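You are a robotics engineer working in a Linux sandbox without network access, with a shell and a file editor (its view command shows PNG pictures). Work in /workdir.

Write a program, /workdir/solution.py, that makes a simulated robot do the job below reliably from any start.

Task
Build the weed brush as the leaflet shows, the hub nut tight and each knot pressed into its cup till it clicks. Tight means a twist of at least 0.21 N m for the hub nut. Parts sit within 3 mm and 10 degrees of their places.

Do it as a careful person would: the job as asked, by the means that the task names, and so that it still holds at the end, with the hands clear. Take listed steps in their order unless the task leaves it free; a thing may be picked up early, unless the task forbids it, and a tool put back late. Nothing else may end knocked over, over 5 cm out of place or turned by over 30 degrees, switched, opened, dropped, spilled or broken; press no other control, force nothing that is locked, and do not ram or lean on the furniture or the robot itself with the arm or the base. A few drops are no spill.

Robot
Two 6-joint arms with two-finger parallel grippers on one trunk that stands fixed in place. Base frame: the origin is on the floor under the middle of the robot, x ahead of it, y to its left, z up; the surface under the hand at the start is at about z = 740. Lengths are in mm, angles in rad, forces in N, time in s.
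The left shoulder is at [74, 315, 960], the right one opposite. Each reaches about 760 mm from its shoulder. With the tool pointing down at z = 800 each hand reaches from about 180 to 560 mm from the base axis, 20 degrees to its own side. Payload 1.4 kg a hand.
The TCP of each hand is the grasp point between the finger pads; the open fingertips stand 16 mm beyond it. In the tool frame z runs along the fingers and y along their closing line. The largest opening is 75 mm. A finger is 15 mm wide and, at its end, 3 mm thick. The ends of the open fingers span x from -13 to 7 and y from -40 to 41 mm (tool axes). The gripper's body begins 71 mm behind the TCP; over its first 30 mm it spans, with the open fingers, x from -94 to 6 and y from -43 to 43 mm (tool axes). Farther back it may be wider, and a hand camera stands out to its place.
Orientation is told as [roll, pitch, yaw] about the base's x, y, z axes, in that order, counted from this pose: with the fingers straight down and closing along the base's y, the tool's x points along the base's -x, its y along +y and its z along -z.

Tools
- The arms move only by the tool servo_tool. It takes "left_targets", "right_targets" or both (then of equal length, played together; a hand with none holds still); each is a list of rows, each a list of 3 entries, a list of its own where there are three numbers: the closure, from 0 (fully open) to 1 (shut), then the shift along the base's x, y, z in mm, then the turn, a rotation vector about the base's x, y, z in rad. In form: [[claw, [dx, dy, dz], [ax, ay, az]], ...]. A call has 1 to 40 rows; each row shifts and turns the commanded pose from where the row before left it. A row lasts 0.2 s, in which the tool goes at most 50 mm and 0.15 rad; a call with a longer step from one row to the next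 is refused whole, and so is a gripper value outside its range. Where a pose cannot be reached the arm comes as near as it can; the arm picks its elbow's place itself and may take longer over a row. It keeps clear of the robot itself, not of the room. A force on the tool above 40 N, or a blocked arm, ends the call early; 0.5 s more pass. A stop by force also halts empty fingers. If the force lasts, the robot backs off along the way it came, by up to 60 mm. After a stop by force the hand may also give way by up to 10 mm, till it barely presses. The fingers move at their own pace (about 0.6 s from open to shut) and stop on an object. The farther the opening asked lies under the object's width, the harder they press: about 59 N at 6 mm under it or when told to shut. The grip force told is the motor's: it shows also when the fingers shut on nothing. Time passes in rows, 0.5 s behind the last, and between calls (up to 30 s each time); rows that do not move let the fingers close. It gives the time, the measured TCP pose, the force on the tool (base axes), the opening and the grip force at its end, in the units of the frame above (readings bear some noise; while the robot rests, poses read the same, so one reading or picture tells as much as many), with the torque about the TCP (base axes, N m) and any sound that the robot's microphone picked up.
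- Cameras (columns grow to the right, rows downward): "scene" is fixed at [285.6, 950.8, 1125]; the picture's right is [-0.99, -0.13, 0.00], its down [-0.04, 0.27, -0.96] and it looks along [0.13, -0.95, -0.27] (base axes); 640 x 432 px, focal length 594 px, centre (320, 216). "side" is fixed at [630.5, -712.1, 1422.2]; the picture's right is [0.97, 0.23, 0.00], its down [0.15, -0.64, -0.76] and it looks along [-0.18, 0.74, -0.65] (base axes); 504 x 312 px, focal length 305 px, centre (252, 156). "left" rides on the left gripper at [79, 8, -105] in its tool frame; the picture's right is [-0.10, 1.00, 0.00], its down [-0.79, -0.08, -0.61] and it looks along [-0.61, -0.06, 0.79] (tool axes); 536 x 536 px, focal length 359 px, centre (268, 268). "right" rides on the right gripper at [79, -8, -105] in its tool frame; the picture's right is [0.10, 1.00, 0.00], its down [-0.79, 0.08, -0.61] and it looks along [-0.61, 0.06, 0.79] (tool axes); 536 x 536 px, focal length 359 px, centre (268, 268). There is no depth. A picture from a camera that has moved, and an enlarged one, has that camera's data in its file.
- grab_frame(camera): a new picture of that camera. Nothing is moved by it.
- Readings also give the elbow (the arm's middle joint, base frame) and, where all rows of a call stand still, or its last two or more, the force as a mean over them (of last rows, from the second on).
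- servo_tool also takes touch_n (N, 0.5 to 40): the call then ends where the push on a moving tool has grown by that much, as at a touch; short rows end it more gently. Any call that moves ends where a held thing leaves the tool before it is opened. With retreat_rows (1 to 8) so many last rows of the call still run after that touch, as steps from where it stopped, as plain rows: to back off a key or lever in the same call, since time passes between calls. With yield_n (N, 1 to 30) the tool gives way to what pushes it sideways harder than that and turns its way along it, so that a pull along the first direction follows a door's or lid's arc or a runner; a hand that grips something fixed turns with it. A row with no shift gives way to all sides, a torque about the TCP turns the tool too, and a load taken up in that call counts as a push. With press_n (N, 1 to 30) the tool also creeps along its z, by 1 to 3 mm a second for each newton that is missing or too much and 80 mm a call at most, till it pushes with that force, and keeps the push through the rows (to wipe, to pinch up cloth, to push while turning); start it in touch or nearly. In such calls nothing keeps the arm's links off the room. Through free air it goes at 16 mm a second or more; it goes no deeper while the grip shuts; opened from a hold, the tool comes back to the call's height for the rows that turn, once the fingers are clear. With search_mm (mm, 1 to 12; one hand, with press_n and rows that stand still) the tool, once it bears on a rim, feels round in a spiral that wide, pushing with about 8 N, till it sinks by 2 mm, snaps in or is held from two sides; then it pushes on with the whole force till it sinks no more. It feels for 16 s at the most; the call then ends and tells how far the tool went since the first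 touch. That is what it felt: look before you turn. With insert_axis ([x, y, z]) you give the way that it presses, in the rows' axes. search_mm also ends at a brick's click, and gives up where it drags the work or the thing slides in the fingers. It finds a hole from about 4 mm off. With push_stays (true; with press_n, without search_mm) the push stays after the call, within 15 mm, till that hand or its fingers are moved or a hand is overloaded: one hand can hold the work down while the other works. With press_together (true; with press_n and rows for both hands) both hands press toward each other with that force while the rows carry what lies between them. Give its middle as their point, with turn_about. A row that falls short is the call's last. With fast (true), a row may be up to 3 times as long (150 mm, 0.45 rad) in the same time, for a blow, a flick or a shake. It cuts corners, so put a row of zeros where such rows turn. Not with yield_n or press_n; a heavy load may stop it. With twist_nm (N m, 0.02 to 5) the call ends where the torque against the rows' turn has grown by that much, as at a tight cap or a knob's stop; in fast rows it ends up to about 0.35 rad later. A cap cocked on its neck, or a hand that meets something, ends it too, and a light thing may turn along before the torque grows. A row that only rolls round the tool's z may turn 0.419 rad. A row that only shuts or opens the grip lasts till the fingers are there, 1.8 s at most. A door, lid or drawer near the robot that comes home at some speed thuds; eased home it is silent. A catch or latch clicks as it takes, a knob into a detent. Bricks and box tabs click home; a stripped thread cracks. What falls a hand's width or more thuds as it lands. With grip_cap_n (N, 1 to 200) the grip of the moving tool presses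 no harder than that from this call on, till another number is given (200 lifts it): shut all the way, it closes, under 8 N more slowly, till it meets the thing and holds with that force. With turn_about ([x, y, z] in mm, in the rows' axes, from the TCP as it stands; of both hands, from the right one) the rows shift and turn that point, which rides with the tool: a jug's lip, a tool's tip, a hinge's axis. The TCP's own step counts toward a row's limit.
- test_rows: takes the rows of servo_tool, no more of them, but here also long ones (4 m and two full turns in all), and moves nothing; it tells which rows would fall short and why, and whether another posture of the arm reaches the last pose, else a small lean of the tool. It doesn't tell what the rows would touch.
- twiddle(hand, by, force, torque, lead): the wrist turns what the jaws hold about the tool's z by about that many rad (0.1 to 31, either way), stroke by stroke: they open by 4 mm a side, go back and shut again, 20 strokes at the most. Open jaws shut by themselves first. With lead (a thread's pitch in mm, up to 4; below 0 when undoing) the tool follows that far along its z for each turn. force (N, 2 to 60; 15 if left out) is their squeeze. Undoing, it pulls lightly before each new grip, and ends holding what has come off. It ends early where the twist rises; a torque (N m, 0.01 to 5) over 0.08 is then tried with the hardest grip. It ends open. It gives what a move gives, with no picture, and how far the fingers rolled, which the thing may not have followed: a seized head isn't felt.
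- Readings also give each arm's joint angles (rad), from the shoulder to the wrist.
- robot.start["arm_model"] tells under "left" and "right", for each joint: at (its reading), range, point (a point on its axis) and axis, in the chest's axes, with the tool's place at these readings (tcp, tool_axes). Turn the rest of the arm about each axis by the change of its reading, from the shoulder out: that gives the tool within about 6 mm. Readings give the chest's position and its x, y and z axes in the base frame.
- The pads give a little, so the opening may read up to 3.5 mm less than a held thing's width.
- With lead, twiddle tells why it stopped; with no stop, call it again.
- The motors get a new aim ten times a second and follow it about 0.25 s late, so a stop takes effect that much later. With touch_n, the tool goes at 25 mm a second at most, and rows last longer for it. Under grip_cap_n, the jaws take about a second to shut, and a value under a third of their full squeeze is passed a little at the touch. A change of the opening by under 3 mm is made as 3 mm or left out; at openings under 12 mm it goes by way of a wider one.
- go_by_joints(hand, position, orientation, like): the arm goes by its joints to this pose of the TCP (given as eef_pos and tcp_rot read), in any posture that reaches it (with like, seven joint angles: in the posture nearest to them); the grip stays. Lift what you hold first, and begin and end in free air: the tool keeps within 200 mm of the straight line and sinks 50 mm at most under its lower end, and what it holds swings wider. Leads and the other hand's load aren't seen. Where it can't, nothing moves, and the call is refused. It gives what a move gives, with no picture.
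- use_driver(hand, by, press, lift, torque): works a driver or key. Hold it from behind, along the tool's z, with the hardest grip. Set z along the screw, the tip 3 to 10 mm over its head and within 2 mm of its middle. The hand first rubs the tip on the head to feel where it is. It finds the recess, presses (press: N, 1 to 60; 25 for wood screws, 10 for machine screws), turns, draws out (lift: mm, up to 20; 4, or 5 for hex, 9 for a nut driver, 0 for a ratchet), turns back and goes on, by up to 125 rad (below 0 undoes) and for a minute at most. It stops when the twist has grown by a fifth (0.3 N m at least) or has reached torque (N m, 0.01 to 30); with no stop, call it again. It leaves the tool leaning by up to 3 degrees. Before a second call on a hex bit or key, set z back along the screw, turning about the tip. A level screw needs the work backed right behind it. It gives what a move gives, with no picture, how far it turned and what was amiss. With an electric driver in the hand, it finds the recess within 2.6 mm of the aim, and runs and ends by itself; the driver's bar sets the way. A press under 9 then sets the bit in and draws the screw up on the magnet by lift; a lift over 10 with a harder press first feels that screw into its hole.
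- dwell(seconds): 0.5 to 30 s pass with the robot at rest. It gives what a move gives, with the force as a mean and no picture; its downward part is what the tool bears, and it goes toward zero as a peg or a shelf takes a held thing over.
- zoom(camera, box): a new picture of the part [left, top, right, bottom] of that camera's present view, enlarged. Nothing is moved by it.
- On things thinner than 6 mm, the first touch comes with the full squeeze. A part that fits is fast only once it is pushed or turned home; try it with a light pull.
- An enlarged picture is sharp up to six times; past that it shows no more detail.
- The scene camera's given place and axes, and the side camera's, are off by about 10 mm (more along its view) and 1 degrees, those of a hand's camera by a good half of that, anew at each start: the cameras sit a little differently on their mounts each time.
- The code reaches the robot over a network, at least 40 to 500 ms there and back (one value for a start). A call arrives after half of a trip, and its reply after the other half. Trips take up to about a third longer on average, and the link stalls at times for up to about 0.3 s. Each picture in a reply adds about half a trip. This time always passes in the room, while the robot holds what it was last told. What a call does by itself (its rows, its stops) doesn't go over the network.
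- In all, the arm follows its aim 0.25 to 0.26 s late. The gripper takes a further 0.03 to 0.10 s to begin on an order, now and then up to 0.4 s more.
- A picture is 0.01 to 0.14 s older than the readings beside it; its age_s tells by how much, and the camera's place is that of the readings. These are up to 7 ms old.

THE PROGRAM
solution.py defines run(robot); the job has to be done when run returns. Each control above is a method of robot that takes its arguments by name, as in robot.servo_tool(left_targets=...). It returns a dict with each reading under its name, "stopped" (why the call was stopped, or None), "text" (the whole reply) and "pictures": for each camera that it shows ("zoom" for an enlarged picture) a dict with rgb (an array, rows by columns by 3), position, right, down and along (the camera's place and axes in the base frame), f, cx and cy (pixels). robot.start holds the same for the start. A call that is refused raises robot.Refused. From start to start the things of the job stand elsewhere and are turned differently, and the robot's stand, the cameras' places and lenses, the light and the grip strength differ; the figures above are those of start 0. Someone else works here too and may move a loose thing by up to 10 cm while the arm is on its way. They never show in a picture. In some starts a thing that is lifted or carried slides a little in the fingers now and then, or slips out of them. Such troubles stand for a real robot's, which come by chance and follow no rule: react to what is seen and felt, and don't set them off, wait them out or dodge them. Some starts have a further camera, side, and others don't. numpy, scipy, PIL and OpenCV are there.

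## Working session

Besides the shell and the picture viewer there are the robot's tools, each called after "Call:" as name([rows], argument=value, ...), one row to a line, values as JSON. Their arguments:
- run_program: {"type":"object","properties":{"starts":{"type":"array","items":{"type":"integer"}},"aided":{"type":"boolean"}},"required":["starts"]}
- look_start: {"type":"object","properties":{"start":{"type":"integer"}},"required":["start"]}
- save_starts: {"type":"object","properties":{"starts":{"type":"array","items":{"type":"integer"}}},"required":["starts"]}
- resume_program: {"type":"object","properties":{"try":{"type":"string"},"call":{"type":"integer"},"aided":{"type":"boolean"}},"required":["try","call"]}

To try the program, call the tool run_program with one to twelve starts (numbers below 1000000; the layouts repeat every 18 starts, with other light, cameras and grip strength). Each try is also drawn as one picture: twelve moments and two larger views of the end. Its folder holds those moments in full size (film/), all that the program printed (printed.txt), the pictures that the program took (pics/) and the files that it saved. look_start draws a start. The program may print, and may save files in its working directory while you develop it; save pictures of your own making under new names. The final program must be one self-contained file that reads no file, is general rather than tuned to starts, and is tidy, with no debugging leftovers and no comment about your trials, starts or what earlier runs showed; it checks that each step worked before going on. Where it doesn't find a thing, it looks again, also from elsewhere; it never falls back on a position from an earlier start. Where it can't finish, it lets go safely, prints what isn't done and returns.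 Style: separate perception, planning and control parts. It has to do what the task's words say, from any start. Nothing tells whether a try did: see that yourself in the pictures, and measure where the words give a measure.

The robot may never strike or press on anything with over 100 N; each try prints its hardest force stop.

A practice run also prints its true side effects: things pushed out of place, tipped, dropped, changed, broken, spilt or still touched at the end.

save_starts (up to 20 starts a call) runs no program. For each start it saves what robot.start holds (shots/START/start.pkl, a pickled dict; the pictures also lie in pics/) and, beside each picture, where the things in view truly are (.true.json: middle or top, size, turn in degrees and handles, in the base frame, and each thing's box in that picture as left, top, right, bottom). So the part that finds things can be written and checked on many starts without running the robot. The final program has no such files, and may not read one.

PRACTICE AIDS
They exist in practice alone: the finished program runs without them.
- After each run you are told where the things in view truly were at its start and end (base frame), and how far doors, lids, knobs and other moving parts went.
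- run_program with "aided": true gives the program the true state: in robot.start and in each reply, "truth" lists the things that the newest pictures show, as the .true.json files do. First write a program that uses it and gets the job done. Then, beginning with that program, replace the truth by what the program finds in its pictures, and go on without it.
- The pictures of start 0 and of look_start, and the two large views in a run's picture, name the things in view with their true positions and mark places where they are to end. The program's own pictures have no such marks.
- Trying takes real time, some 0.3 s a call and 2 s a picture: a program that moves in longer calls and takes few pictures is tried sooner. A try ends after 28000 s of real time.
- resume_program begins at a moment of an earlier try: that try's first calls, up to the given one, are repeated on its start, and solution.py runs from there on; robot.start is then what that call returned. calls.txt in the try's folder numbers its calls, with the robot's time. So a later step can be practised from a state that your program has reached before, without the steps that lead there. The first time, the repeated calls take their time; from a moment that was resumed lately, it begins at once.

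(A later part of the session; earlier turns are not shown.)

```bash
cd /workdir; cat src/20_view.py
```

```text
# ======================================================================================
# Perception: pictures, calibration on the fingers and the disc, and the parts
# ======================================================================================

class View:
    """A hand camera's picture, placed in the base frame through the arm's model."""

    def __init__(self, picture, model, opening):
        self.rgb = picture["rgb"]
        self.focal = picture["f"]
        self.centre = np.array([picture["cx"], picture["cy"]]) - 0.5
        self.size = np.array(self.rgb.shape[1::-1])
        self.model, self.opening = model, opening
        self.angles = model.linkage.solve(told_camera(picture) @ inverse(model.told_mount))
        self.place()

    def place(self, camera=None):
        self.camera = self.model.true_tool(self.angles) @ self.model.mount if camera is None else camera
        self.tool = self.camera @ inverse(self.model.mount)
        self.eye = self.camera[:3, 3]

    def project(self, points, camera=None):
        camera = self.camera if camera is None else camera
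        local = (np.asarray(points, float) - camera[:3, 3]) @ camera[:3, :3]
        return local[..., :2] / np.maximum(local[..., 2:], 1.0) * self.focal + self.centre

    def rays(self, pixels):
        flat = (np.asarray(pixels, float) - self.centre) / self.focal
        return unit(np.concatenate([flat, np.ones(flat.shape[:-1] + (1,))], -1) @ self.camera[:3, :3].T)

    def scale_at(self, point):
        """Pixels per mm at a point."""
        return self.focal / max((point - self.eye) @ self.camera[:3, 2], 1.0)

    def inside(self, pixels, border=1):
        return ((pixels > border) & (pixels < self.size - 1 - border)).all(-1)

    def logs(self, blur=0.0):
        """Logarithms of the colours, in which light and shade are mere offsets."""
        image = np.log(self.rgb.astype(np.float32) + 15)
        return cv2.GaussianBlur(image, (0, 0), blur) if blur else image

    def cover(self, bodies):
        """Mask of the pixels that convex bodies, each given by its corners, cover."""
        mask = np.zeros(self.rgb.shape[:2], np.uint8)
        for corners in bodies:
            if ((corners - self.eye) @ self.camera[:3, 2]).min() > 5:
                outline = cv2.convexHull(np.clip(self.project(corners), -3e4, 3e4).astype(np.int32))
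                cv2.fillConvexPoly(mask, outline, 1)
        return mask

    def own_hand(self, margin=1.0):
        """Mask of the pixels that this camera's own gripper covers."""
        return self.cover(gripper_bodies(self.tool, self.opening, margin))


def gripper_bodies(tool, opening, margin):
    """A gripper's body and fingers, each by its corners."""
    bodies = [np.array([[x, y, z] for x in (-96, 8) for y in (-50, 50) for z in (-66, -100)], float)]
    for sign, piece in itertools.product((1, -1), FINGER_PIECES):
        grown = piece + margin * np.sign(piece - piece.mean(0))
        bodies.append((grown + [0, opening / 2, 0]) * [1, sign, 1])
    return [carry(tool, body) for body in bodies]


def sample(image, pixels):
    """An image's values at sub-pixel places of any array shape."""
    flat = np.asarray(pixels, np.float32).reshape(-1, 2)
    count = len(flat)
    flat = np.resize(flat, (-(-count // 1024), 1024, 2)) if count > 1024 else flat[None]
    values = cv2.remap(image, flat[..., 0], flat[..., 1], cv2.INTER_LINEAR, borderMode=cv2.BORDER_REPLICATE)
    return values.reshape((-1,) + image.shape[2:])[:count].reshape(np.shape(pixels)[:-1] + image.shape[2:])


def level_grid(centre, half, step):
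    """Points of a level square: rows go along y, columns along x."""
    ticks = np.arange(-half, half + step / 2, step)
    x, y = np.meshgrid(ticks, ticks)
    return np.stack([x, y, 0 * x], -1) + centre


def peaks(score, spacing, floor):
    """(row, column) of the local maxima over a floor, the best first."""
    found = np.argwhere((score == ndimage.maximum_filter(score, spacing)) & (score > floor))
    return found[np.argsort(-score[tuple(found.T)])]


def parabola_peak(values, index):
    """Sub-sample place of the maximum at an inner index of a 1-D array."""
    before, at, after = values[index - 1:index + 2]
    return index + 0.5 * (before - after) / min(before - 2 * at + after, -1e-9)


# ---- the camera's mount, from the fingers' outline -----------------------------------

# A finger in the tool frame, with y counted from its pad.
FINGER_PIECES = [
    np.array([[6, 0, 16], [6, 3, 16], [-5, 0, 16], [-5, 3, 16],
              [6, 1, -14], [6, 8.5, -14], [-28, 0.5, -14], [-28, 8, -14]], float),
    np.array([[6, 1, -14], [6, 8.5, -14], [-28, 0.5, -14], [-28, 8, -14],
              [6, 3, -48], [6, 23, -48], [-56, 1, -48], [-56, 16, -48]], float),
    np.array([[6, 3, -48], [6, 23, -48], [-56, 1, -48], [-56, 16, -48],
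              [6, 3, -70], [6, 24, -70], [-94, 1, -70], [-94, 24, -70]], float)]
FINGER_OUTLINE = np.array([[6, 21, -45.4], [6, 7.9, -13.9], [5.8, 2.6, 14.6], [5.2, 0.3, 15.9],
                           [-4.7, 0, 15.1], [-42, 1.2, -31]])
FINGER_SAMPLES = (14, 12, 4, 6, 14)
GRIP_POINT = np.array([5.5, 0.0, 15.5])


def finger_outline(opening):
    """Points on the fingers' outline as the camera sees it, and the outline's direction there."""
    points, directions = [], []
    for sign in (1, -1):
        corners = (FINGER_OUTLINE + [0, opening / 2, 0]) * [1, sign, 1]
        for first, second, count in zip(corners, corners[1:], FINGER_SAMPLES):
            points += list(first + np.linspace(0.12, 0.88, count)[:, None] * (second - first))
            directions += [unit(second - first)] * count
    return np.array(points), np.array(directions)


def normals_at(view, points, directions, camera=None):
    """Pixels of points on curves, and the curves' normals in the picture."""
    pixels = view.project(points, camera)
    along = unit(view.project(points + 0.1 * directions, camera) - pixels)
    return pixels, np.stack([along[..., 1], -along[..., 0]], -1)


def steady_edges(views):
    """Strength of the edges that stay put in pictures from several places."""
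    strengths = []
    for view in views:
        image = view.logs(0.8)
        strengths.append(np.sqrt((cv2.Sobel(image, -1, 1, 0) ** 2 + cv2.Sobel(image, -1, 0, 1) ** 2).sum(2)))
    return np.median(strengths, axis=0)


def fit_mount(views):
    """The camera's pose on the gripper, from pictures that show the open fingers."""
    view, told = views[0], views[0].model.told_mount
    edges = steady_edges(views)
    points, directions = finger_outline(view.opening)
    soft = cv2.GaussianBlur(np.minimum(edges, 0.8), (0, 0), 1.5) - cv2.GaussianBlur(np.minimum(edges, 0.8), (0, 0), 6)
    sideways = np.arange(-13, 13.1, 0.5)
    shifts = np.array(list(itertools.product(sideways, sideways, np.arange(-26, 27, 2.0)))) @ told[:3, :3].T
    few = points[::2]
    scores = np.concatenate([sample(soft, view.project(few - part[:, None], told)).mean(1)
                             for part in np.array_split(shifts, 20)])
    step = np.r_[np.zeros(3), shifts[scores.argmax()]]
    for reach in (4, 3, 2, 2):
        pixels, normals = normals_at(view, points, directions, nudged(told, step, GRIP_POINT))
        ticks = np.linspace(-reach, reach, 8 * reach + 1)
        profile = sample(edges, pixels[:, None] + ticks[:, None] * normals[:, None])
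        weights = (profile / profile.max(1, keepdims=True)) ** 6
        seen = pixels + normals * (weights @ ticks / weights.sum(1))[:, None]

        def misfit(x):
            apart = ((view.project(points, nudged(told, x, GRIP_POINT)) - seen) * normals).sum(1)
            return np.r_[apart * view.inside(seen), x[:3] / (0.6 * DEG)]

        step = least_squares(misfit, step, loss="soft_l1", f_scale=0.5, x_scale=[0.01] * 3 + [1] * 3).x
    return nudged(told, step, GRIP_POINT)


# ---- the disc ------------------------------------------------------------------------

# Bands (inner radius, outer radius, weight) of the filters for a cup's rim and a rack's hole.
CUP_BANDS = [(9.0, 12.0, 1.0), (4.8, 7.2, -0.6), (13.3, 15.3, -0.4)]
HOLE_BANDS = [(8.3, 11.5, 1.0), (4.0, 7.0, -1.0)]


def ring_response(image, visible, step, bands=CUP_BANDS):
    """A ring filter over the visible pixels of a level picture, and how much of the ring is visible."""
    radius = np.linalg.norm(level_grid(np.zeros(3), 16, step), axis=-1)
    response, share = 0, 1
    for low, high, weight in bands:
        mask = ((radius > low) & (radius < high)).astype(np.float32)
        count = cv2.filter2D(visible, -1, mask, borderType=cv2.BORDER_CONSTANT)
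        response = response + weight * cv2.filter2D(image * visible, -1, mask) / np.maximum(count, 1)
        share = np.minimum(share, count / mask.sum())
    return response, share


def clean_hole(image, visible, step):
    """Level picture of how well an evenly dark spot of a hole's size stands in evenly light wood."""
    mean = [ring_response(image, visible, step, [(low, high, 1.0)])[0] for low, high, _ in HOLE_BANDS]
    square = ring_response(image ** 2, visible, step, [HOLE_BANDS[0]])[0]
    return mean[0] - mean[1] - 3 * np.sqrt(np.maximum(square - mean[0] ** 2, 0))


def is_orange(logs):
    return (logs[..., 0] - logs[..., 1] > 0.25) & (logs[..., 0] - logs[..., 2] > 0.4)


def fit_camera(view, points, pixels, sway=(5 * DEG, 50.0)):
    """The camera pose that brings points onto pixels, held near the present one by (rad, mm)."""
    pivot = view.tool[:3, 3]
    noise = 0.25 * np.array([view.scale_at(point) for point in points])[:, None]

    def misfit(x):
        apart = (view.project(points, nudged(view.camera, x, pivot)) - pixels) / noise
        apart = apart / (1 + (apart ** 2).sum(1, keepdims=True) / 4) ** 0.35
        return np.r_[apart.ravel(), x[:3] / sway[0], x[3:] / np.asarray(sway[1])]

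    step = least_squares(misfit, np.zeros(6), x_scale=[0.005] * 3 + [1] * 3).x
    return nudged(view.camera, step, pivot)


def match_cup_pattern(spots):
    """Pairs spots (complex numbers) with the cups; gives (cups, spots), or None."""
    cups = CUPS[:, 0] + 1j * CUPS[:, 1]
    best, guess = 0, None
    for i, j in itertools.permutations(range(len(spots)), 2):
        if not 38 < abs(spots[j] - spots[i]) < 78:
            continue
        for a, b in ((0, 1), (6, 7), (7, 8)):
            factor = (spots[j] - spots[i]) / (cups[b] - cups[a])
            middle = spots[i] - factor * cups[a]
            placed = middle + abs(factor) * np.exp(1j * wrap(np.angle(factor), np.pi / 3)) * cups
            score = np.exp(-(abs(placed[:, None] - spots).min(1) / 9) ** 2).sum()
            if score > best:
                best, guess = score, placed
    if guess is None:
        return None
    for tolerance in (12, 10, 8, 4):
        apart = abs(guess[:, None] - spots)
        paired = np.flatnonzero(apart.min(1) < tolerance)
        if len(paired) < 7:
            return None
        partners = apart.argmin(1)[paired]
        warp = cv2.findHomography(CUPS[paired, :2], np.c_[spots.real, spots.imag][partners], cv2.RANSAC, 4)[0]
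        if warp is None:
            return None
        guess = cv2.perspectiveTransform(CUPS[None, :, :2], warp)[0] @ [1, 1j]
    return (paired, partners) if len(paired) >= 10 else None


def find_disc(view, middle, half=260):
    """The disc's pose (at the cups' rims) as it appears near a place, and a camera pose to go with it."""
    grid = level_grid([middle[0], middle[1], BOARD_Z + CUP_TOP], half, 1.0)
    pixels = view.project(grid)
    image = sample(view.logs(), pixels)
    visible = (view.inside(pixels) & (sample(view.own_hand(3), pixels) == 0)).astype(np.float32)
    response, share = ring_response(image[..., 1], visible, 1.0)
    orange = cv2.blur(is_orange(image).astype(np.float32), (25, 25))
    found = peaks(response * (share > 0.9) * (orange > 0.25), 25, 0.08)[:28]
    places = grid[tuple(found.T)]
    match = match_cup_pattern(places[:, 0] + 1j * places[:, 1]) if len(found) >= 10 else None
    if match is None:
        return None
    cups, seen = CUPS[match[0]], places[match[1]]
    model, actual = cups[:, :2] @ [1, 1j], seen[:, :2] @ [1, 1j]
    heading = np.angle(np.vdot(model - model.mean(), actual - actual.mean()))
    disc = pose(about(2, heading), seen.mean(0) - about(2, heading) @ cups.mean(0))
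    return disc, fit_camera(view, carry(disc, cups), view.project(seen))


def hole_maps(view, board, reach):
    """For each rack hole, how well one shows at each shift within reach of its expected place."""
    green, hidden = view.logs(0.5)[..., 1], view.own_hand(2)
    maps = []
    for hole in carry(board, HOLES):
        spots = view.project(level_grid(hole, reach + 16, 1.0))
        visible = (view.inside(spots) & (sample(hidden, spots) == 0)).astype(np.float32)
        seen = cv2.erode(visible, np.ones((23, 23))) * (unit(view.eye - hole)[2] > 0.3)
        maps.append((np.clip(clean_hole(sample(green, spots), visible, 1.0), 0, 0.5) * seen)[16:-16, 16:-16])
    return np.array(maps)


def face_board(views, disc):
    """The board's pose: the disc's, turned by the sixth of a turn that puts the racks in their places."""
    boards = [disc @ pose(about(2, sixth * np.pi / 3), np.zeros(3)) for sixth in range(6)]
    return max(boards, key=lambda board: sum(hole_maps(view, board, 3).max((1, 2)).sum() for view in views))


def align_with_racks(view, board, reach=26):
    """Shifts a view's camera so that the racks' holes come roughly into their places."""
    total = cv2.GaussianBlur(cv2.dilate(hole_maps(view, board, reach).transpose(1, 2, 0), np.ones((3, 3))).sum(2), (0, 0), 1.5)
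    row, column = np.unravel_index(total.argmax(), total.shape)
    if total.max() > 0.5:
        view.place(shifted(view.camera, [reach - column, reach - row, 0]))


def sight_marks(view, places, hidden, reach, marks):
    """Indices and pixels of the cups and holes that show within reach of their expected places."""
    step = 0.4
    green = view.logs(0.5)[..., 1]
    span = int(reach / step)
    indices, pixels = [], []
    for index in marks:
        centre = places[index]
        if unit(view.eye - centre)[2] < 0.3 or not view.inside(view.project(centre), -10):
            continue
        grid = level_grid(centre, 16 + span * step, step)
        spots = view.project(grid)
        visible = (view.inside(spots) & (sample(hidden, spots) == 0)).astype(np.float32)
        if visible.mean() < 0.4:
            continue
        is_cup, image = index < len(CUPS), sample(green, spots)
        response, share = ring_response(image, visible, step, CUP_BANDS if is_cup else HOLE_BANDS)
        middle = len(grid) // 2
        window = np.s_[middle - span:middle + span + 1, middle - span:middle + span + 1]
        response = response[window]
        row, column = np.unravel_index(response.argmax(), response.shape)
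        if not (0 < min(row, column) and max(row, column) < 2 * span):
            continue
        clear = response.max() if is_cup else clean_hole(image, visible, step)[window][row, column]
        if clear > 0.1 and share[window][row, column] > (0.7 if is_cup else 0.95):
            shift = np.array([parabola_peak(response[row], column), parabola_peak(response[:, column], row), span])
            indices.append(index)
            pixels.append(view.project(centre + (shift - span) * step))
    return np.array(indices, int), np.array(pixels).reshape(-1, 2)


@dataclass
class Sighting:
    """Marks seen in one view, with the weights that allow for the arm model's own scatter."""
    view: View
    marks: np.ndarray
    pixels: np.ndarray
    weights: np.ndarray


def sight_board(view, board, reach=3.0, marks=range(len(MARKS)), least=4):
    """Sets a view's camera pose right by the board's marks; gives the Sighting, or None."""
    hidden, places = view.own_hand(2), carry(board, MARKS)
    for search in (reach, 2.5):
        found, pixels = sight_marks(view, places, hidden, search, marks)
        if len(found) < least:
            return None
        points = places[found]
        view.place(fit_camera(view, points, pixels, sway=(2 * DEG, 20.0)))
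    scales = np.array([view.scale_at(point) for point in points])
    good = np.linalg.norm(view.project(points) - pixels, axis=1) < 0.5 + 0.6 * scales
    if good.sum() < max(least, 0.6 * len(found)):
        return None
    points, base = points[good], view.project(points[good])
    scatter = np.diag([0.15 * DEG] * 3 + [0.5] * 3)
    effects = np.array([(view.project(points, nudged(view.camera, step, view.tool[:3, 3])) - base).ravel()
                        for step in scatter])
    covariance = effects.T @ effects + np.diag(np.repeat(0.2 + 0.15 * scales[good], 2) ** 2)
    return Sighting(view, found[good], pixels[good], np.linalg.inv(np.linalg.cholesky(covariance)))


def place_by_disc(view, disc):
    """Sets a view's camera pose right by the disc alone; tells whether that shows well enough."""
    view.place()
    found = find_disc(view, disc[:3, 3], half=220)
    if found:
        view.place(disc @ inverse(found[0]) @ found[1])
    return bool(found and sight_board(view, disc, marks=range(len(CUPS))))


def calibrate(models, finger_mounts, sightings, board):
    """Fits both arms' models and the board's pose to all sightings; gives the board's pose."""
    spread = np.r_[np.array([1.0, 1.5, 1.0, 3.0, 2.5, 2.5]) * DEG, np.array([0.01, 0.5, 0.5, 1.0, 0.7, 0.01]) * DEG,
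                   [0.3 * DEG] * 3, [0.3] * 3, [2.0] * 3, [0.4 * DEG, 1.5 * DEG]]
    home = np.array([0, 20, 90, 70, 0, 0]) * DEG
    board_spread = np.array([100.0, 100.0, 10 * DEG])
    middle, heading = np.r_[board[:2, 3], BOARD_Z + CUP_TOP], np.arctan2(board[1, 0], board[0, 0])

    def adopt(x):
        for hand, values in zip(HANDS, x[3:].reshape(2, -1) * spread):
            model = models[hand]
            model.offset, model.sag = values[:6], values[6:12]
            model.mount = nudged(finger_mounts[hand], values[12:18], GRIP_POINT)
            model.stand = nudged(np.eye(4), np.r_[values[21:], np.zeros(4)], model.linkage.base)
            astray = model.stand @ model.linkage.forward(home + model.offset) - model.linkage.forward(home)
            model.shift = values[18:21] - astray[:3, 3]
        change = x[:3] * board_spread
        return pose(about(2, heading + change[2]), middle + [change[0], change[1], 0])

    def misfit(x):
        marks = carry(adopt(x), MARKS)
        parts = [x]
        for hand, model in models.items():
            own = [sighting for sighting in sightings if sighting.view.model.hand == hand]
            cameras = model.true_tool(np.array([sighting.view.angles for sighting in own])) @ model.mount
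            for sighting, camera in zip(own, cameras):
                apart = sighting.weights @ (sighting.view.project(marks[sighting.marks], camera) - sighting.pixels).ravel()
                parts.append(apart / (1 + apart @ apart / (4 * len(apart))) ** 0.3)
        return np.concatenate(parts)

    return adopt(least_squares(misfit, np.zeros(3 + 2 * len(spread)), max_nfev=25).x)
```

```bash
cd /workdir; cat src/30_parts.py
```

```text
# ---- the parts: what a picture shows, and how well a part's pose explains it ----------

EDGE, STREAK, GRAIN, STEEL, BRASS = range(5)
FULL_CUE = (0.45, 0.6, 1.0, 0.5, 1.0)
CUE_STEPS = np.float32(8000)


class Cues:
    """What each pixel of a view tells: sharp edges, the bristles' grain and streaks, and the metals' colours."""

    def __init__(self, view, near):
        self.view, self.scale = view, max(view.scale_at(near), 2.0)
        self.visible = (view.own_hand(1.5) == 0).astype(np.float32)
        logs = self.logs()
        red, green, blue = np.moveaxis(logs, -1, 0)
        light = logs.mean(-1)
        relief = self.shaped(light, cv2.MORPH_CLOSE, 3.2) - self.shaped(light, cv2.MORPH_OPEN, 3.2)
        noise = min(np.percentile(relief[self.visible > 0], 30), 0.03)
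        relief = self.shaped(self.shaped(relief, cv2.MORPH_CLOSE, 1.5), cv2.MORPH_OPEN, 3.5)
        grain = np.clip((relief - 2 * noise) / (0.09 + 2 * noise), 0, 1)
        glare = self.shaped(self.shaped(np.clip((view.rgb.min(-1) - 236.0) / 12, 0, 1).astype(np.float32),
                                        cv2.MORPH_CLOSE, 1.5), cv2.MORPH_OPEN, 6.0)
        grain = np.maximum(grain, 0.9 * glare)
        tones = np.stack([light, 2 * (blue - red), 2 * (green - (red + blue) / 2)], -1)
        dx, dy = (cv2.Sobel(tones, -1, *order) * (self.scale / 8) for order in ((1, 0), (0, 1)))
        power, cosine, sine = dx ** 2 + dy ** 2 + 1e-9, dx ** 2 - dy ** 2, 2 * dx * dy
        sharp = self.shaped(np.sqrt(power.sum(-1)), cv2.MORPH_TOPHAT, 3.0)
        edge = sharp / (sharp + 0.08 + 3 * noise) * (1 - self.shaped(grain, cv2.MORPH_ERODE, 3.0)) / power.sum(-1)
        streak = grain / (power[..., 0] + 0.001 * (1.01 - glare))
        steel = np.tanh((blue - red - cv2.GaussianBlur(blue - red, (0, 0), 9 * self.scale)) / 0.2)
        brass = np.clip((green - blue - 0.6 * (red - green) - 0.3) / 0.3, -1, 1)
        oriented = [cosine.sum(-1) * edge, sine.sum(-1) * edge, cosine[..., 0] * streak, sine[..., 0] * streak]
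        self.layers = [(np.stack(layers, -1) * CUE_STEPS).astype(np.int16) for layers in (oriented, [grain, steel, brass])]
        self.blurred = {}

    def logs(self):
        return self.view.logs(max(0.22 * self.scale, 0.55))

    def shaped(self, image, operation, size):
        """A morphological operation with a disc so many mm wide."""
        disc = cv2.getStructuringElement(cv2.MORPH_ELLIPSE, (int(size * self.scale) | 1,) * 2)
        return cv2.morphologyEx(image, operation, disc)

    def at(self, pixels, blur):
        """The layers at pixels, blurred by so many mm, and whether the pixels show the scene."""
        step = max(int(blur * self.scale / 1.4), 1)
        if blur not in self.blurred:
            self.blurred[blur] = [cv2.GaussianBlur(image, (0, 0), blur * self.scale)[::step, ::step].copy()
                                  for image in self.layers]
        return *(sample(image, pixels / step) / CUE_STEPS for image in self.blurred[blur]), self.shows(pixels)

    def shows(self, pixels):
        return sample(self.visible, pixels) * self.view.inside(pixels)

    def colours_at(self, points):
        pixels = self.view.project(points)
        return sample(self.logs(), pixels)[self.shows(pixels) > 0.5] if len(points) else points

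    def behind(self, bodies):
        """These cues without what some bodies, each given by its corners, cover."""
        rest = copy.copy(self)
        rest.visible = self.visible * (self.view.cover(bodies) == 0)
        return rest

    def of(self, part, parts):
        """These cues without what stands between the camera and a part."""
        away = np.linalg.norm(part.middle - self.view.eye)
        return self.behind([other.surface(61) for other in parts if other is not part
                            and np.linalg.norm(other.at(0.8 * other.length) - self.view.eye) < away - 25])


class Probes:
    """Points on and round a part where a picture must show a certain cue.

    They are given in axes that turn with the viewer: across the part, toward the viewer and along the part.
    """

    def __init__(self, widest, contrast=1.0):
        self.widest, self.contrast = widest, contrast
        self.rows = []

    def add(self, cue, weight, level, points, tangents, normals, other=None, flat=False):
        """A group of probes that share a weight; they count where the cue passes a level."""
        points = np.reshape(points, (-1, 3))
        for row in zip(points, *(np.broadcast_to(part, points.shape) for part in
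                                 (tangents, normals, normals if other is None else other))):
            self.rows.append(np.r_[np.concatenate(row), cue, weight / len(points), level, flat])
        table = np.array(self.rows, np.float32)
        self.points, self.tangents, self.normals, self.other = np.split(table[:, :12], 4, axis=1)
        self.cue, self.weight, self.level, self.flat = table[:, 12:].T
        self.ideal = np.where(self.weight > 0, np.array(FULL_CUE)[self.cue.astype(int)], self.level - 0.2)

    def rim(self, weight, height, radius, cap, count=14):
        outward, tangents = ring(np.arange(count) * 360 / count + 5)
        self.add(EDGE, weight, 0.05, radius * outward + height * UP, tangents, outward, cap * UP if cap else None)

    def flanks(self, cue, weight, level, heights, radii):
        points = [[sign * radius, 0, height] for sign in (1, -1) for height, radius in np.broadcast(heights, radii)]
        self.add(cue, weight, level, points, UP, np.zeros(3))

    def face(self, cue, weight, level, height, radii, cap):
        points = np.concatenate([radius * ring(np.arange(0, 360, 45) + 7 * radius)[0] for radius in radii])
        self.add(cue, weight, level, points + height * UP, [1, 0, 0], cap * UP, flat=True)

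    def seen(self, cosine):
        """Each probe's weight for viewers at angles to the part's axis, given by their cosines."""
        sine = np.sqrt(np.maximum(1 - cosine ** 2, 1e-6))
        toward = np.stack([0 * sine, sine, cosine], -1)
        facing = np.maximum(toward @ self.normals.T, toward @ self.other.T)
        length = np.sqrt(np.maximum(1 - (toward @ self.tangents.T) ** 2, 0))
        share = np.where(self.flat > 0, np.maximum(facing, 0), length * np.clip(1 + 8 * facing, 0, 1))
        height, radius = self.widest
        travel = (height - self.points[:, 2]) * (sine / np.maximum(cosine, 0.01))[:, None]
        behind = np.hypot(self.points[:, 0], self.points[:, 1] + travel) - radius
        return self.weight * share * np.where(self.points[:, 2] < height - 2, np.clip(1 + behind / 2, 0, 1), 1)


def ring(degrees):
    """Outward and tangential directions round the z axis."""
    cosine, sine = np.cos(np.multiply(degrees, DEG)), np.sin(np.multiply(degrees, DEG))
    return np.c_[cosine, sine, 0 * sine], np.c_[-sine, cosine, 0 * sine]


def knot_probes():
    probes = Probes((61, 13))
    outline = ([24, 61], [7, 13])
    grid = np.array(list(itertools.product(np.linspace(26.5, 57.5, 7), np.linspace(25, 155, 6))))
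    outward = ring(grid[:, 1])[0]
    points = (np.interp(grid[:, :1], *outline) - 0.5) * outward + grid[:, :1] * UP
    for cue, weight, level in ((STREAK, 4.0, 0.25), (GRAIN, 4.0, 0.6)):
        probes.add(cue, weight, level, points, unit(UP + 0.16 * outward), unit(outward - 0.16 * UP), flat=True)
    probes.face(GRAIN, 6.0, 0.6, 59.5, (4, 8, 11.5), 1)
    around = np.linspace(30, 58, 5)
    probes.flanks(GRAIN, -1.5, 0.2, around, np.interp(around, *outline) + 3)
    outward, tangents = ring(np.arange(0, 360, 22.5) + 11)
    probes.add(GRAIN, -3.0, 0.25, 16 * outward + 62.5 * UP, tangents, -np.sign(outward[:, 1:2]) * UP)
    heights = np.linspace(2, 22, 6)
    probes.flanks(EDGE, 2.5, 0.15, heights, 7)
    probes.flanks(STEEL, 1.5, 0.1, heights, 5.8)
    probes.flanks(STEEL, -1.5, -0.1, heights, 8.2)
    probes.rim(2.5, 0.2, 6.8, -1)
    probes.rim(1.5, 24, 7, 0)
    grid = np.array(list(itertools.product(np.linspace(1.5, 22, 5), (70, 110))))
    outward, tangents = ring(grid[:, 1])
    for cue, weight, level in ((GRAIN, -1.5, 0.1), (STEEL, 0.8, 0.15)):
        probes.add(cue, weight, level, 7 * outward + grid[:, :1] * UP, tangents, outward, flat=True)
    return probes


def hub_probes():
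    probes = Probes((15, 22), 1.9)
    probes.rim(6.0, 15, 21.8, 1, 28)
    probes.rim(3.0, 0, 22, -1, 20)
    probes.flanks(EDGE, 1.0, 0.05, (4, 8, 12), 22)
    outward, tangents = ring(np.arange(0, 360, 15) + 4)
    probes.add(EDGE, 4.0, 0.05, 9.6 * outward + 15 * UP, tangents, UP)
    probes.face(GRAIN, -2.0, 0.15, 15, (14, 18.5), 1)
    probes.face(BRASS, -0.5, -0.8, 15, (16,), 1)
    return probes


def nut_probes():
    probes = Probes((21, 15), 1.7)
    probes.rim(5.0, 21, 14.8, 1, 24)
    probes.rim(2.0, 0, 15, -1, 20)
    probes.rim(1.0, 9, 15, 0, 16)
    probes.flanks(EDGE, 1.5, 0.05, (11, 15, 19), 15)
    outward, tangents = ring(np.arange(0, 360, 30))
    for height, cap in ((21, 1), (0, -1)):
        probes.add(EDGE, 3.0, 0.05, 4 * outward + height * UP, tangents, cap * UP)
        probes.face(BRASS, 1.0, 0.0, height, (8, 12), cap)
    grid = np.array(list(itertools.product((12, 18), (40, 70, 110, 140))))
    outward, tangents = ring(grid[:, 1])
    probes.add(BRASS, 1.5, 0.0, 15 * outward + grid[:, :1] * UP, tangents, outward, flat=True)
    return probes


PROBES = {"knot": knot_probes(), "hub": hub_probes(), "nut": nut_probes()}


def evidence(shape, feet, axes, cues, blur, buried=0.0):
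    """For poses of a part: the sum of what speaks for each in some pictures, and the most that could have.

    The part is hidden from its foot up to the height buried.
    """
    probes = PROBES[shape]
    total, most = np.zeros(len(feet)), np.zeros(len(feet))
    middles = feet + axes * OUTLINES[shape][-1, 0] / 2
    exposed = probes.points[:, 2] >= np.broadcast_to(buried, len(feet))[:, None]
    for cue in cues:
        view = cue.view
        rows = np.flatnonzero(view.inside(view.project(middles), -20 * cue.scale))
        if not len(rows):
            continue
        toward, axis = unit(view.eye - middles[rows]), axes[rows]
        sideways = unit(np.cross(toward, axis))
        frame = (np.stack([sideways, np.cross(axis, sideways), axis], 1) @ view.camera[:3, :3]).astype(np.float32)
        points = probes.points @ frame + ((feet[rows] - view.eye) @ view.camera[:3, :3]).astype(np.float32)[:, None]
        tangents = probes.tangents @ frame
        flat = points[..., :2] / np.maximum(points[..., 2:], 1)
        x, y = np.moveaxis(tangents[..., :2] - flat * tangents[..., 2:], -1, 0)
        oriented, plain, shown = cue.at(flat * view.focal + view.centre.astype(np.float32), blur)
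        square = x ** 2 + y ** 2 + 1e-9
        cosine, sine = (y ** 2 - x ** 2) / square, -2 * x * y / square
        values = np.select([probes.cue == EDGE, probes.cue == STREAK, probes.cue == GRAIN, probes.cue == STEEL],
                           [(oriented[..., 0] * cosine + oriented[..., 1] * sine) * (1 + blur),
                            oriented[..., 2] * cosine + oriented[..., 3] * sine, plain[..., 0], plain[..., 1]],
                           plain[..., 2])
        sharpness = np.clip((view.focal / points[:, :1, 2] - 1.1) / 0.7, 0.05, 1)
        weights = probes.seen((toward * axis).sum(1)) * shown * exposed[rows] * sharpness
        total[rows] += (weights * (values - probes.level)).sum(1)
        most[rows] += probes.contrast * weights @ (probes.ideal - probes.level)
    return total, most


def in_socket(bench, feet, axes):
    """Whether knots stand in a rack's hole or a cup."""
    apart = np.linalg.norm(feet[:, None, :2] - bench.marks[:, :2], axis=2).min(1)
    return (apart < 5) & (axes[:, 2] > 0.95)


def settled(bench, shape, feet, axes):
    """The poses of plain rest near given ones: standing on an end, or lying on what carries both halves."""
    length = OUTLINES[shape][-1, 0]
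    middles = feet + axes * length / 2
    stations = np.linspace(-length / 2, length / 2, 10)
    flat = unit(axes * [1, 1, 0])
    lowest = bench.level(middles + stations[:, None, None] * flat).T + np.interp(stations + length / 2, *OUTLINES[shape].T)
    first, second = np.array(list(itertools.product(range(5), range(5, 10)))).T
    slopes = (lowest[:, second] - lowest[:, first]) / (stations[second] - stations[first])
    heights = lowest[:, first] - slopes * stations[first]
    slope = np.clip(np.take_along_axis(slopes, heights.argmax(1)[:, None], 1), -0.6, 0.6)
    standing = abs(axes[:, 2:]) > 0.7
    axes = np.where(standing, np.sign(axes[:, 2:]) * UP, unit(flat + slope * UP))
    ground = bench.level(middles + 0.7 * OUTLINES[shape][0, 1] * ring(np.arange(0, 360, 60))[0][:, None]).max(0)
    if shape == "knot":
        ground = np.where(in_socket(bench, middles, axes) & (ground > BOARD_Z + 11), BOARD_Z, ground)
    middles[:, 2] = np.where(standing[:, 0], ground + length / 2, heights.max(1))
    return middles - axes * length / 2, axes


def restless(bench, shape, feet, axes):
    """A penalty for poses in which a part would float or lie inside the bench."""
    heights = np.linspace(0, OUTLINES[shape][-1, 0], 6)[:, None, None]
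    down = axes * axes[:, 2:] - UP
    down /= np.maximum(np.linalg.norm(down, axis=1, keepdims=True), 0.2)
    gap = bench.support(feet + heights * axes + np.interp(heights, *OUTLINES[shape].T) * down).min(0)
    if shape == "knot":
        perched = (axes[:, 2] > 0.7) & (feet[:, 2] > BOARD_Z + 6)
        gap = np.where(in_socket(bench, feet, axes), np.minimum(feet[:, 2] - BOARD_Z, 0), gap + 3 * perched)
    return np.minimum(0.05 * np.minimum(gap + 0.5, 0) ** 2, 3) + 0.8 * (1 - np.exp(-(np.maximum(gap - 0.5, 0) / 4) ** 2))


def climb(score, part, spread, rest=None, rounds=7, count=90):
    """A part's pose of the highest score near its present one, by sampling ever closer.

    spread is the first width in (mm, rad); rest turns any poses into those that are allowed.
    """
    random = np.random.default_rng(0)
    basis = np.array(across(part.axis))
    mean, root = np.zeros(5), np.diag([spread[0]] * 3 + [spread[1]] * 2)

    def poses(x):
        axes = unit(part.axis + x[:, 3:] @ basis)
        feet = part.middle - axes * part.length / 2 + x[:, :3]
        return rest(feet, axes) if rest else (feet, axes)

    for _ in range(rounds):
        steps = random.standard_normal((count // 2, 5)) @ root.T
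        trials = mean + np.r_[steps, -steps]
        best = trials[np.argsort(-score(*poses(trials)))[:count // 7]]
        root = np.linalg.cholesky(0.75 * (best - mean).T @ (best - mean) / len(best) + 0.15 * root @ root.T)
        mean = best.mean(0)
    feet, axes = poses(mean[None])
    return replace(part, foot=feet[0], axis=axes[0])


def showing(cues, point, border=-15):
    return [cue for cue in cues if cue.view.inside(cue.view.project(point), border * cue.scale)]


def resting_evidence(bench, shape, feet, axes, cues, blur):
    buried = (RACK_THICKNESS + 1) * in_socket(bench, feet, axes) if shape == "knot" else 0.0
    return evidence(shape, feet, axes, cues, blur, buried)


def resting_score(bench, shape, cues, blur):
    def score(feet, axes):
        total, most = resting_evidence(bench, shape, feet, axes, cues, blur)
        return total / np.sqrt(0.1 * most + 0.5) - restless(bench, shape, feet, axes)
    return score


def quality(bench, part, cues):
    """How clearly pictures show a resting part at its pose, from 0 to about 1."""
    total, most = resting_evidence(bench, part.shape, part.foot[None], part.axis[None], cues, 0.5)
    return total[0] / (most[0] + 0.5)


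def refined(bench, part, cues, freely=False):
    """A part's pose, fitted to pictures from a first guess: one of plain rest, or freely any."""
    cues = showing(cues, part.middle, -35)
    rest = None if freely else functools.partial(settled, bench, part.shape)
    for blur, spread in ((1.5, (2.0, 0.1)), (0.5, (0.8, 0.04))):
        part = climb(resting_score(bench, part.shape, cues, blur), part, spread, rest, 7 if freely else 4)
    return part


def level_spots(bench, step):
    """Points on the board and on the table round it."""
    x, y = np.meshgrid(np.arange(-236, 146, step), np.arange(-470, 471, step))
    spots = carry(bench.board, np.c_[x.ravel(), y.ravel(), np.zeros(x.size)])
    spots[:, 2] = bench.level(spots)
    return spots[(bench.surroundings(spots) > -12) & (np.linalg.norm(spots - bench.disc[:3, 3], axis=1) > 25)]


def spots_near(bench, point, radius):
    spots = level_spots(bench, 3.0)
    return spots[np.linalg.norm(spots[:, :2] - point[:2], axis=1) < radius]


def pooled(points, cues, layer, blur):
    """A plain layer's mean at points, over the views that show them."""
    total, count = np.zeros(len(points)), np.zeros(len(points))
    for cue in cues:
        _, plain, shown = cue.at(cue.view.project(points), blur)
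        total += plain[:, layer] * shown
        count += shown
    return total / (count + 0.05)


def trial_poses(bench, shape, cues, spots):
    """Poses of plain rest at spots that are worth a closer look."""
    if shape != "knot":
        if shape == "nut":
            spots = spots[pooled(spots + 18 * UP, cues, 2, 2.0) > -0.5]
        return spots, np.tile(UP, (len(spots), 1))
    holes = bench.marks[len(CUPS):] - RACK_THICKNESS * UP
    holes = holes[cdist(holes[:, :2], spots[:, :2]).min(1) < 5]
    standing = np.r_[holes, spots[pooled(spots + 56 * UP, cues, 0, 3.0) > 0.6]]
    heads = spots[::2][(pooled(spots[::2] + 10 * UP, cues, 0, 3.0) > 0.6) & (bench.others(spots[::2] + 10 * UP) > 0)]
    headings = ring(np.arange(0, 360, 15))[0]
    feet = np.r_[standing, (heads[:, None] - 45 * headings).reshape(-1, 3)]
    return feet, np.r_[np.tile(UP, (len(standing), 1)), np.tile(headings, (len(heads), 1))]


def overlap(first, second):
    """How deep two parts lie in each other."""
    return -min(a.distance(np.r_[b.surface(4.0, 16), b.at(np.linspace(0, b.length, 8))]).min()
                for a, b in ((first, second), (second, first)))


def find_parts(bench, shape, cues, spots, tries):
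    """Rival poses of parts of a shape that pictures show at spots, and that the bench doesn't list."""
    feet, axes = trial_poses(bench, shape, cues, spots)
    if not len(feet):
        return []
    score = resting_score(bench, shape, cues, 1.5)
    chunks = [settled(bench, shape, feet[rows], axes[rows]) for rows in np.array_split(range(len(feet)), len(feet) // 1000 + 1)]
    feet, axes = map(np.concatenate, zip(*chunks))
    scores = np.concatenate([score(*chunk) for chunk in chunks])
    middles = feet + axes * OUTLINES[shape][-1, 0] / 2
    scores[bench.others(middles) < 0] = 0
    found = []
    while scores.max() > 0.3 and len(found) < tries:
        best = scores.argmax()
        part = refined(bench, Part(shape, feet[best], axes[best]), cues)
        part.clearness = quality(bench, part, cues)
        found.append(part)
        scores[(np.linalg.norm(middles - middles[best], axis=1) < 14) & (axes @ axes[best] > 0.8)] = 0
        if part.clearness > 0.55:
            scores[part.distance(middles) < 3] = 0
    return [part for part in found if part.clearness > 0.28]


# Redness and lightness of the bristles against the wood, as logarithms.
TONES = {"white": (-0.2, -0.02), "brown": (0.3, -0.73), "black": (-0.33, -1.15)}


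def note_colour(bench, knot, cues):
    """Adds what pictures show of a knot's colour to what was seen of it before."""
    bristles = knot.at(np.linspace(52 if knot.axis[2] > 0.7 else 38, 58, 5))[:, None] + 4 * ring(np.arange(0, 360, 60))[0]
    wood = knot.middle + np.concatenate([radius * ring(np.arange(0, 360, 10))[0] for radius in (28, 40, 55, 75)])
    wood[:, 2] = bench.level(wood)
    wood = wood[(wood[:, 2] >= BOARD_Z) & (np.linalg.norm(wood - bench.disc[:3, 3], axis=1) > DISC_RADIUS + 8)]
    for cue in cues:
        own, reference = cue.colours_at(bristles.reshape(-1, 3)), cue.colours_at(wood)
        if len(own) > 25 and len(reference) > 15:
            red, green, blue = np.median(own, 0) - np.median(reference, 0)
            knot.tones += ((red - blue, (red + green + blue) / 3),)
    if knot.tones:
        tone = np.median(knot.tones, 0)
        knot.colour = min(TONES, key=lambda colour: np.linalg.norm((tone - TONES[colour]) / (0.14, 0.2)))


def hexagon_corner(hub, cues):
    """The direction of a corner of the hub's six-sided hole."""
    plane = np.array(across(hub.axis))
    angles = np.arange(0, 60, 0.5)
    outward, tangents = (directions[:, :2] @ plane for directions in ring(np.add.outer(angles, np.arange(30, 360, 60)).ravel()))
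    sides = hub.at(hub.length) + outward * np.linspace(7, 10.5, 15)[:, None, None] + tangents * np.linspace(-3.2, 3.2, 7)[:, None, None, None]
    total = np.zeros(len(angles))
    for cue in cues:
        light = cue.logs().mean(-1)
        inside, outside = (cue.view.project(sides + step * outward) for step in (-0.3, 0.3))
        change = (sample(light, outside) - sample(light, inside)) * cue.shows(outside)
        total += np.sqrt(abs(change.mean(0)).max(0)).reshape(len(angles), 6).sum(1)
    return ring([angles[ndimage.gaussian_filter1d(total, 4, mode="wrap").argmax()]])[0][0, :2] @ plane


def refit(bench, part, cues):
    """Fits a resting part anew: its pose, in which plain rest goes before any other, and its colour or its hexagon."""
    fit = refined(bench, part, cues)
    clearness = quality(bench, fit, cues)
    if clearness < 0.55:
        free = max((refined(bench, guess, cues, freely=True) for guess in (part, fit)), key=lambda pose: quality(bench, pose, cues))
        if 0.83 * quality(bench, free, cues) - 0.05 > clearness:
            fit, clearness = free, 0.9 * quality(bench, free, cues)
    part.foot, part.axis, part.clearness = fit.foot, fit.axis, clearness
    if part.shape == "knot":
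        note_colour(bench, part, cues)
    if part.shape == "hub":
        part.corner = hexagon_corner(part, showing(cues, part.middle))


def review_patch(bench, views, spots, shapes):
    """Checks the listed parts at some spots, and gives the rival poses of further ones."""
    cues = []
    for view in views:
        shown = spots[view.inside(view.project(spots), 10)]
        if len(shown) > 0.02 * len(spots):
            cues.append(Cues(view, shown.mean(0) + 10 * UP))
    for part in [part for part in bench.parts if not part.fitted and cdist([part.middle[:2]], spots[:, :2]).min() < 4]:
        clear = [cue.of(part, bench.parts) for cue in showing(cues, part.middle, 5)]
        if resting_evidence(bench, part.shape, part.foot[None], part.axis[None], clear, 0.5)[1][0] > 2.2:
            refit(bench, part, clear)
            if part.clearness < 0.33:
                bench.parts.remove(part)
    found = [part for shape in shapes for part in find_parts(bench, shape, cues, spots, 28 if shape == "knot" else 5)]
    found = without_rivals(found, bench.parts)
    for part in found:
        refit(bench, part, [cue.of(part, bench.parts + found) for cue in showing(cues, part.middle, -35)])
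    return found


def without_rivals(parts, listed):
    """The clearest of some parts that lie neither in each other nor in listed ones."""
    kept = []
    for part in sorted(parts, key=lambda part: -part.clearness):
        if all(overlap(part, other) < 5.5 for other in kept + listed if np.linalg.norm(part.middle - other.middle) < 70):
            kept.append(part)
    return kept


def review(bench, views, spots):
    """Brings the bench's list of loose parts up to date with what pictures show of some spots."""
    shapes = [shape for shape in COUNTS if shape == "knot" or not bench.listed(shape)]
    patches = np.array_split(spots, len(spots) // 5000 + 1)
    found = [part for patch in patches for part in review_patch(bench, views, patch, shapes)]
    for part in without_rivals(found, bench.parts):
        missing = COUNTS[part.shape] - len(bench.listed(part.shape))
        if part.clearness > 0.3 if missing > 0 else part.shape == "knot" and part.clearness > 0.5:
            bench.parts.append(part)


# ---- what a hand holds, and where it is to go -----------------------------------------

def seen_in_hand(guess, pivot, cue, sway):
    """A held part's pose from a picture, and how clearly it shows there.

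    What the picture leaves open stays as in the guess, from which the part may stray by about sway (mm, rad).
    """
    def score(blur):
        def at(feet, axes):
            shift = np.linalg.norm(feet + pivot * axes - guess.at(pivot), axis=1) / sway[0]
            tilt = np.linalg.norm(axes - guess.axis, axis=1) / sway[1]
            return evidence(guess.shape, feet, axes, [cue], blur)[0] - 0.12 * (np.log1p(shift ** 2) + np.log1p(tilt ** 2))
        return at

    fits = []
    for stages in ([(1.5, (2.0, 0.04))], [(3.0, (6.0, 0.2)), (1.5, (2.0, 0.06))]):
        fit = guess
        for blur, spread in stages + [(0.5, (0.8, 0.02)), (0.3, (0.4, 0.01))]:
            fit = climb(score(blur), fit, spread)
        total, most = evidence(fit.shape, fit.foot[None], fit.axis[None], [cue], 0.5)
        fits.append((fit, total[0] / (most[0] + 0.5)))
        if fits[-1][1] > 0.55:
            break
    return max(fits, key=lambda entry: entry[1])


def disc_error(view, bench, hiding, reach=4.5):
    """The motion that takes the disc from where the bench lists it to where a close picture shows it, or None."""
    hidden = view.own_hand(2) | view.cover([part.surface(61) for part in bench.parts + hiding])
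    places = bench.marks
    found, pixels = sight_marks(view, places, hidden, reach, range(len(CUPS)))
    if not len(found):
        return None
    return view.camera @ inverse(fit_camera(view, places[found], pixels, sway=(0.2 * DEG, (2.0, 2.0, 0.6))))
```

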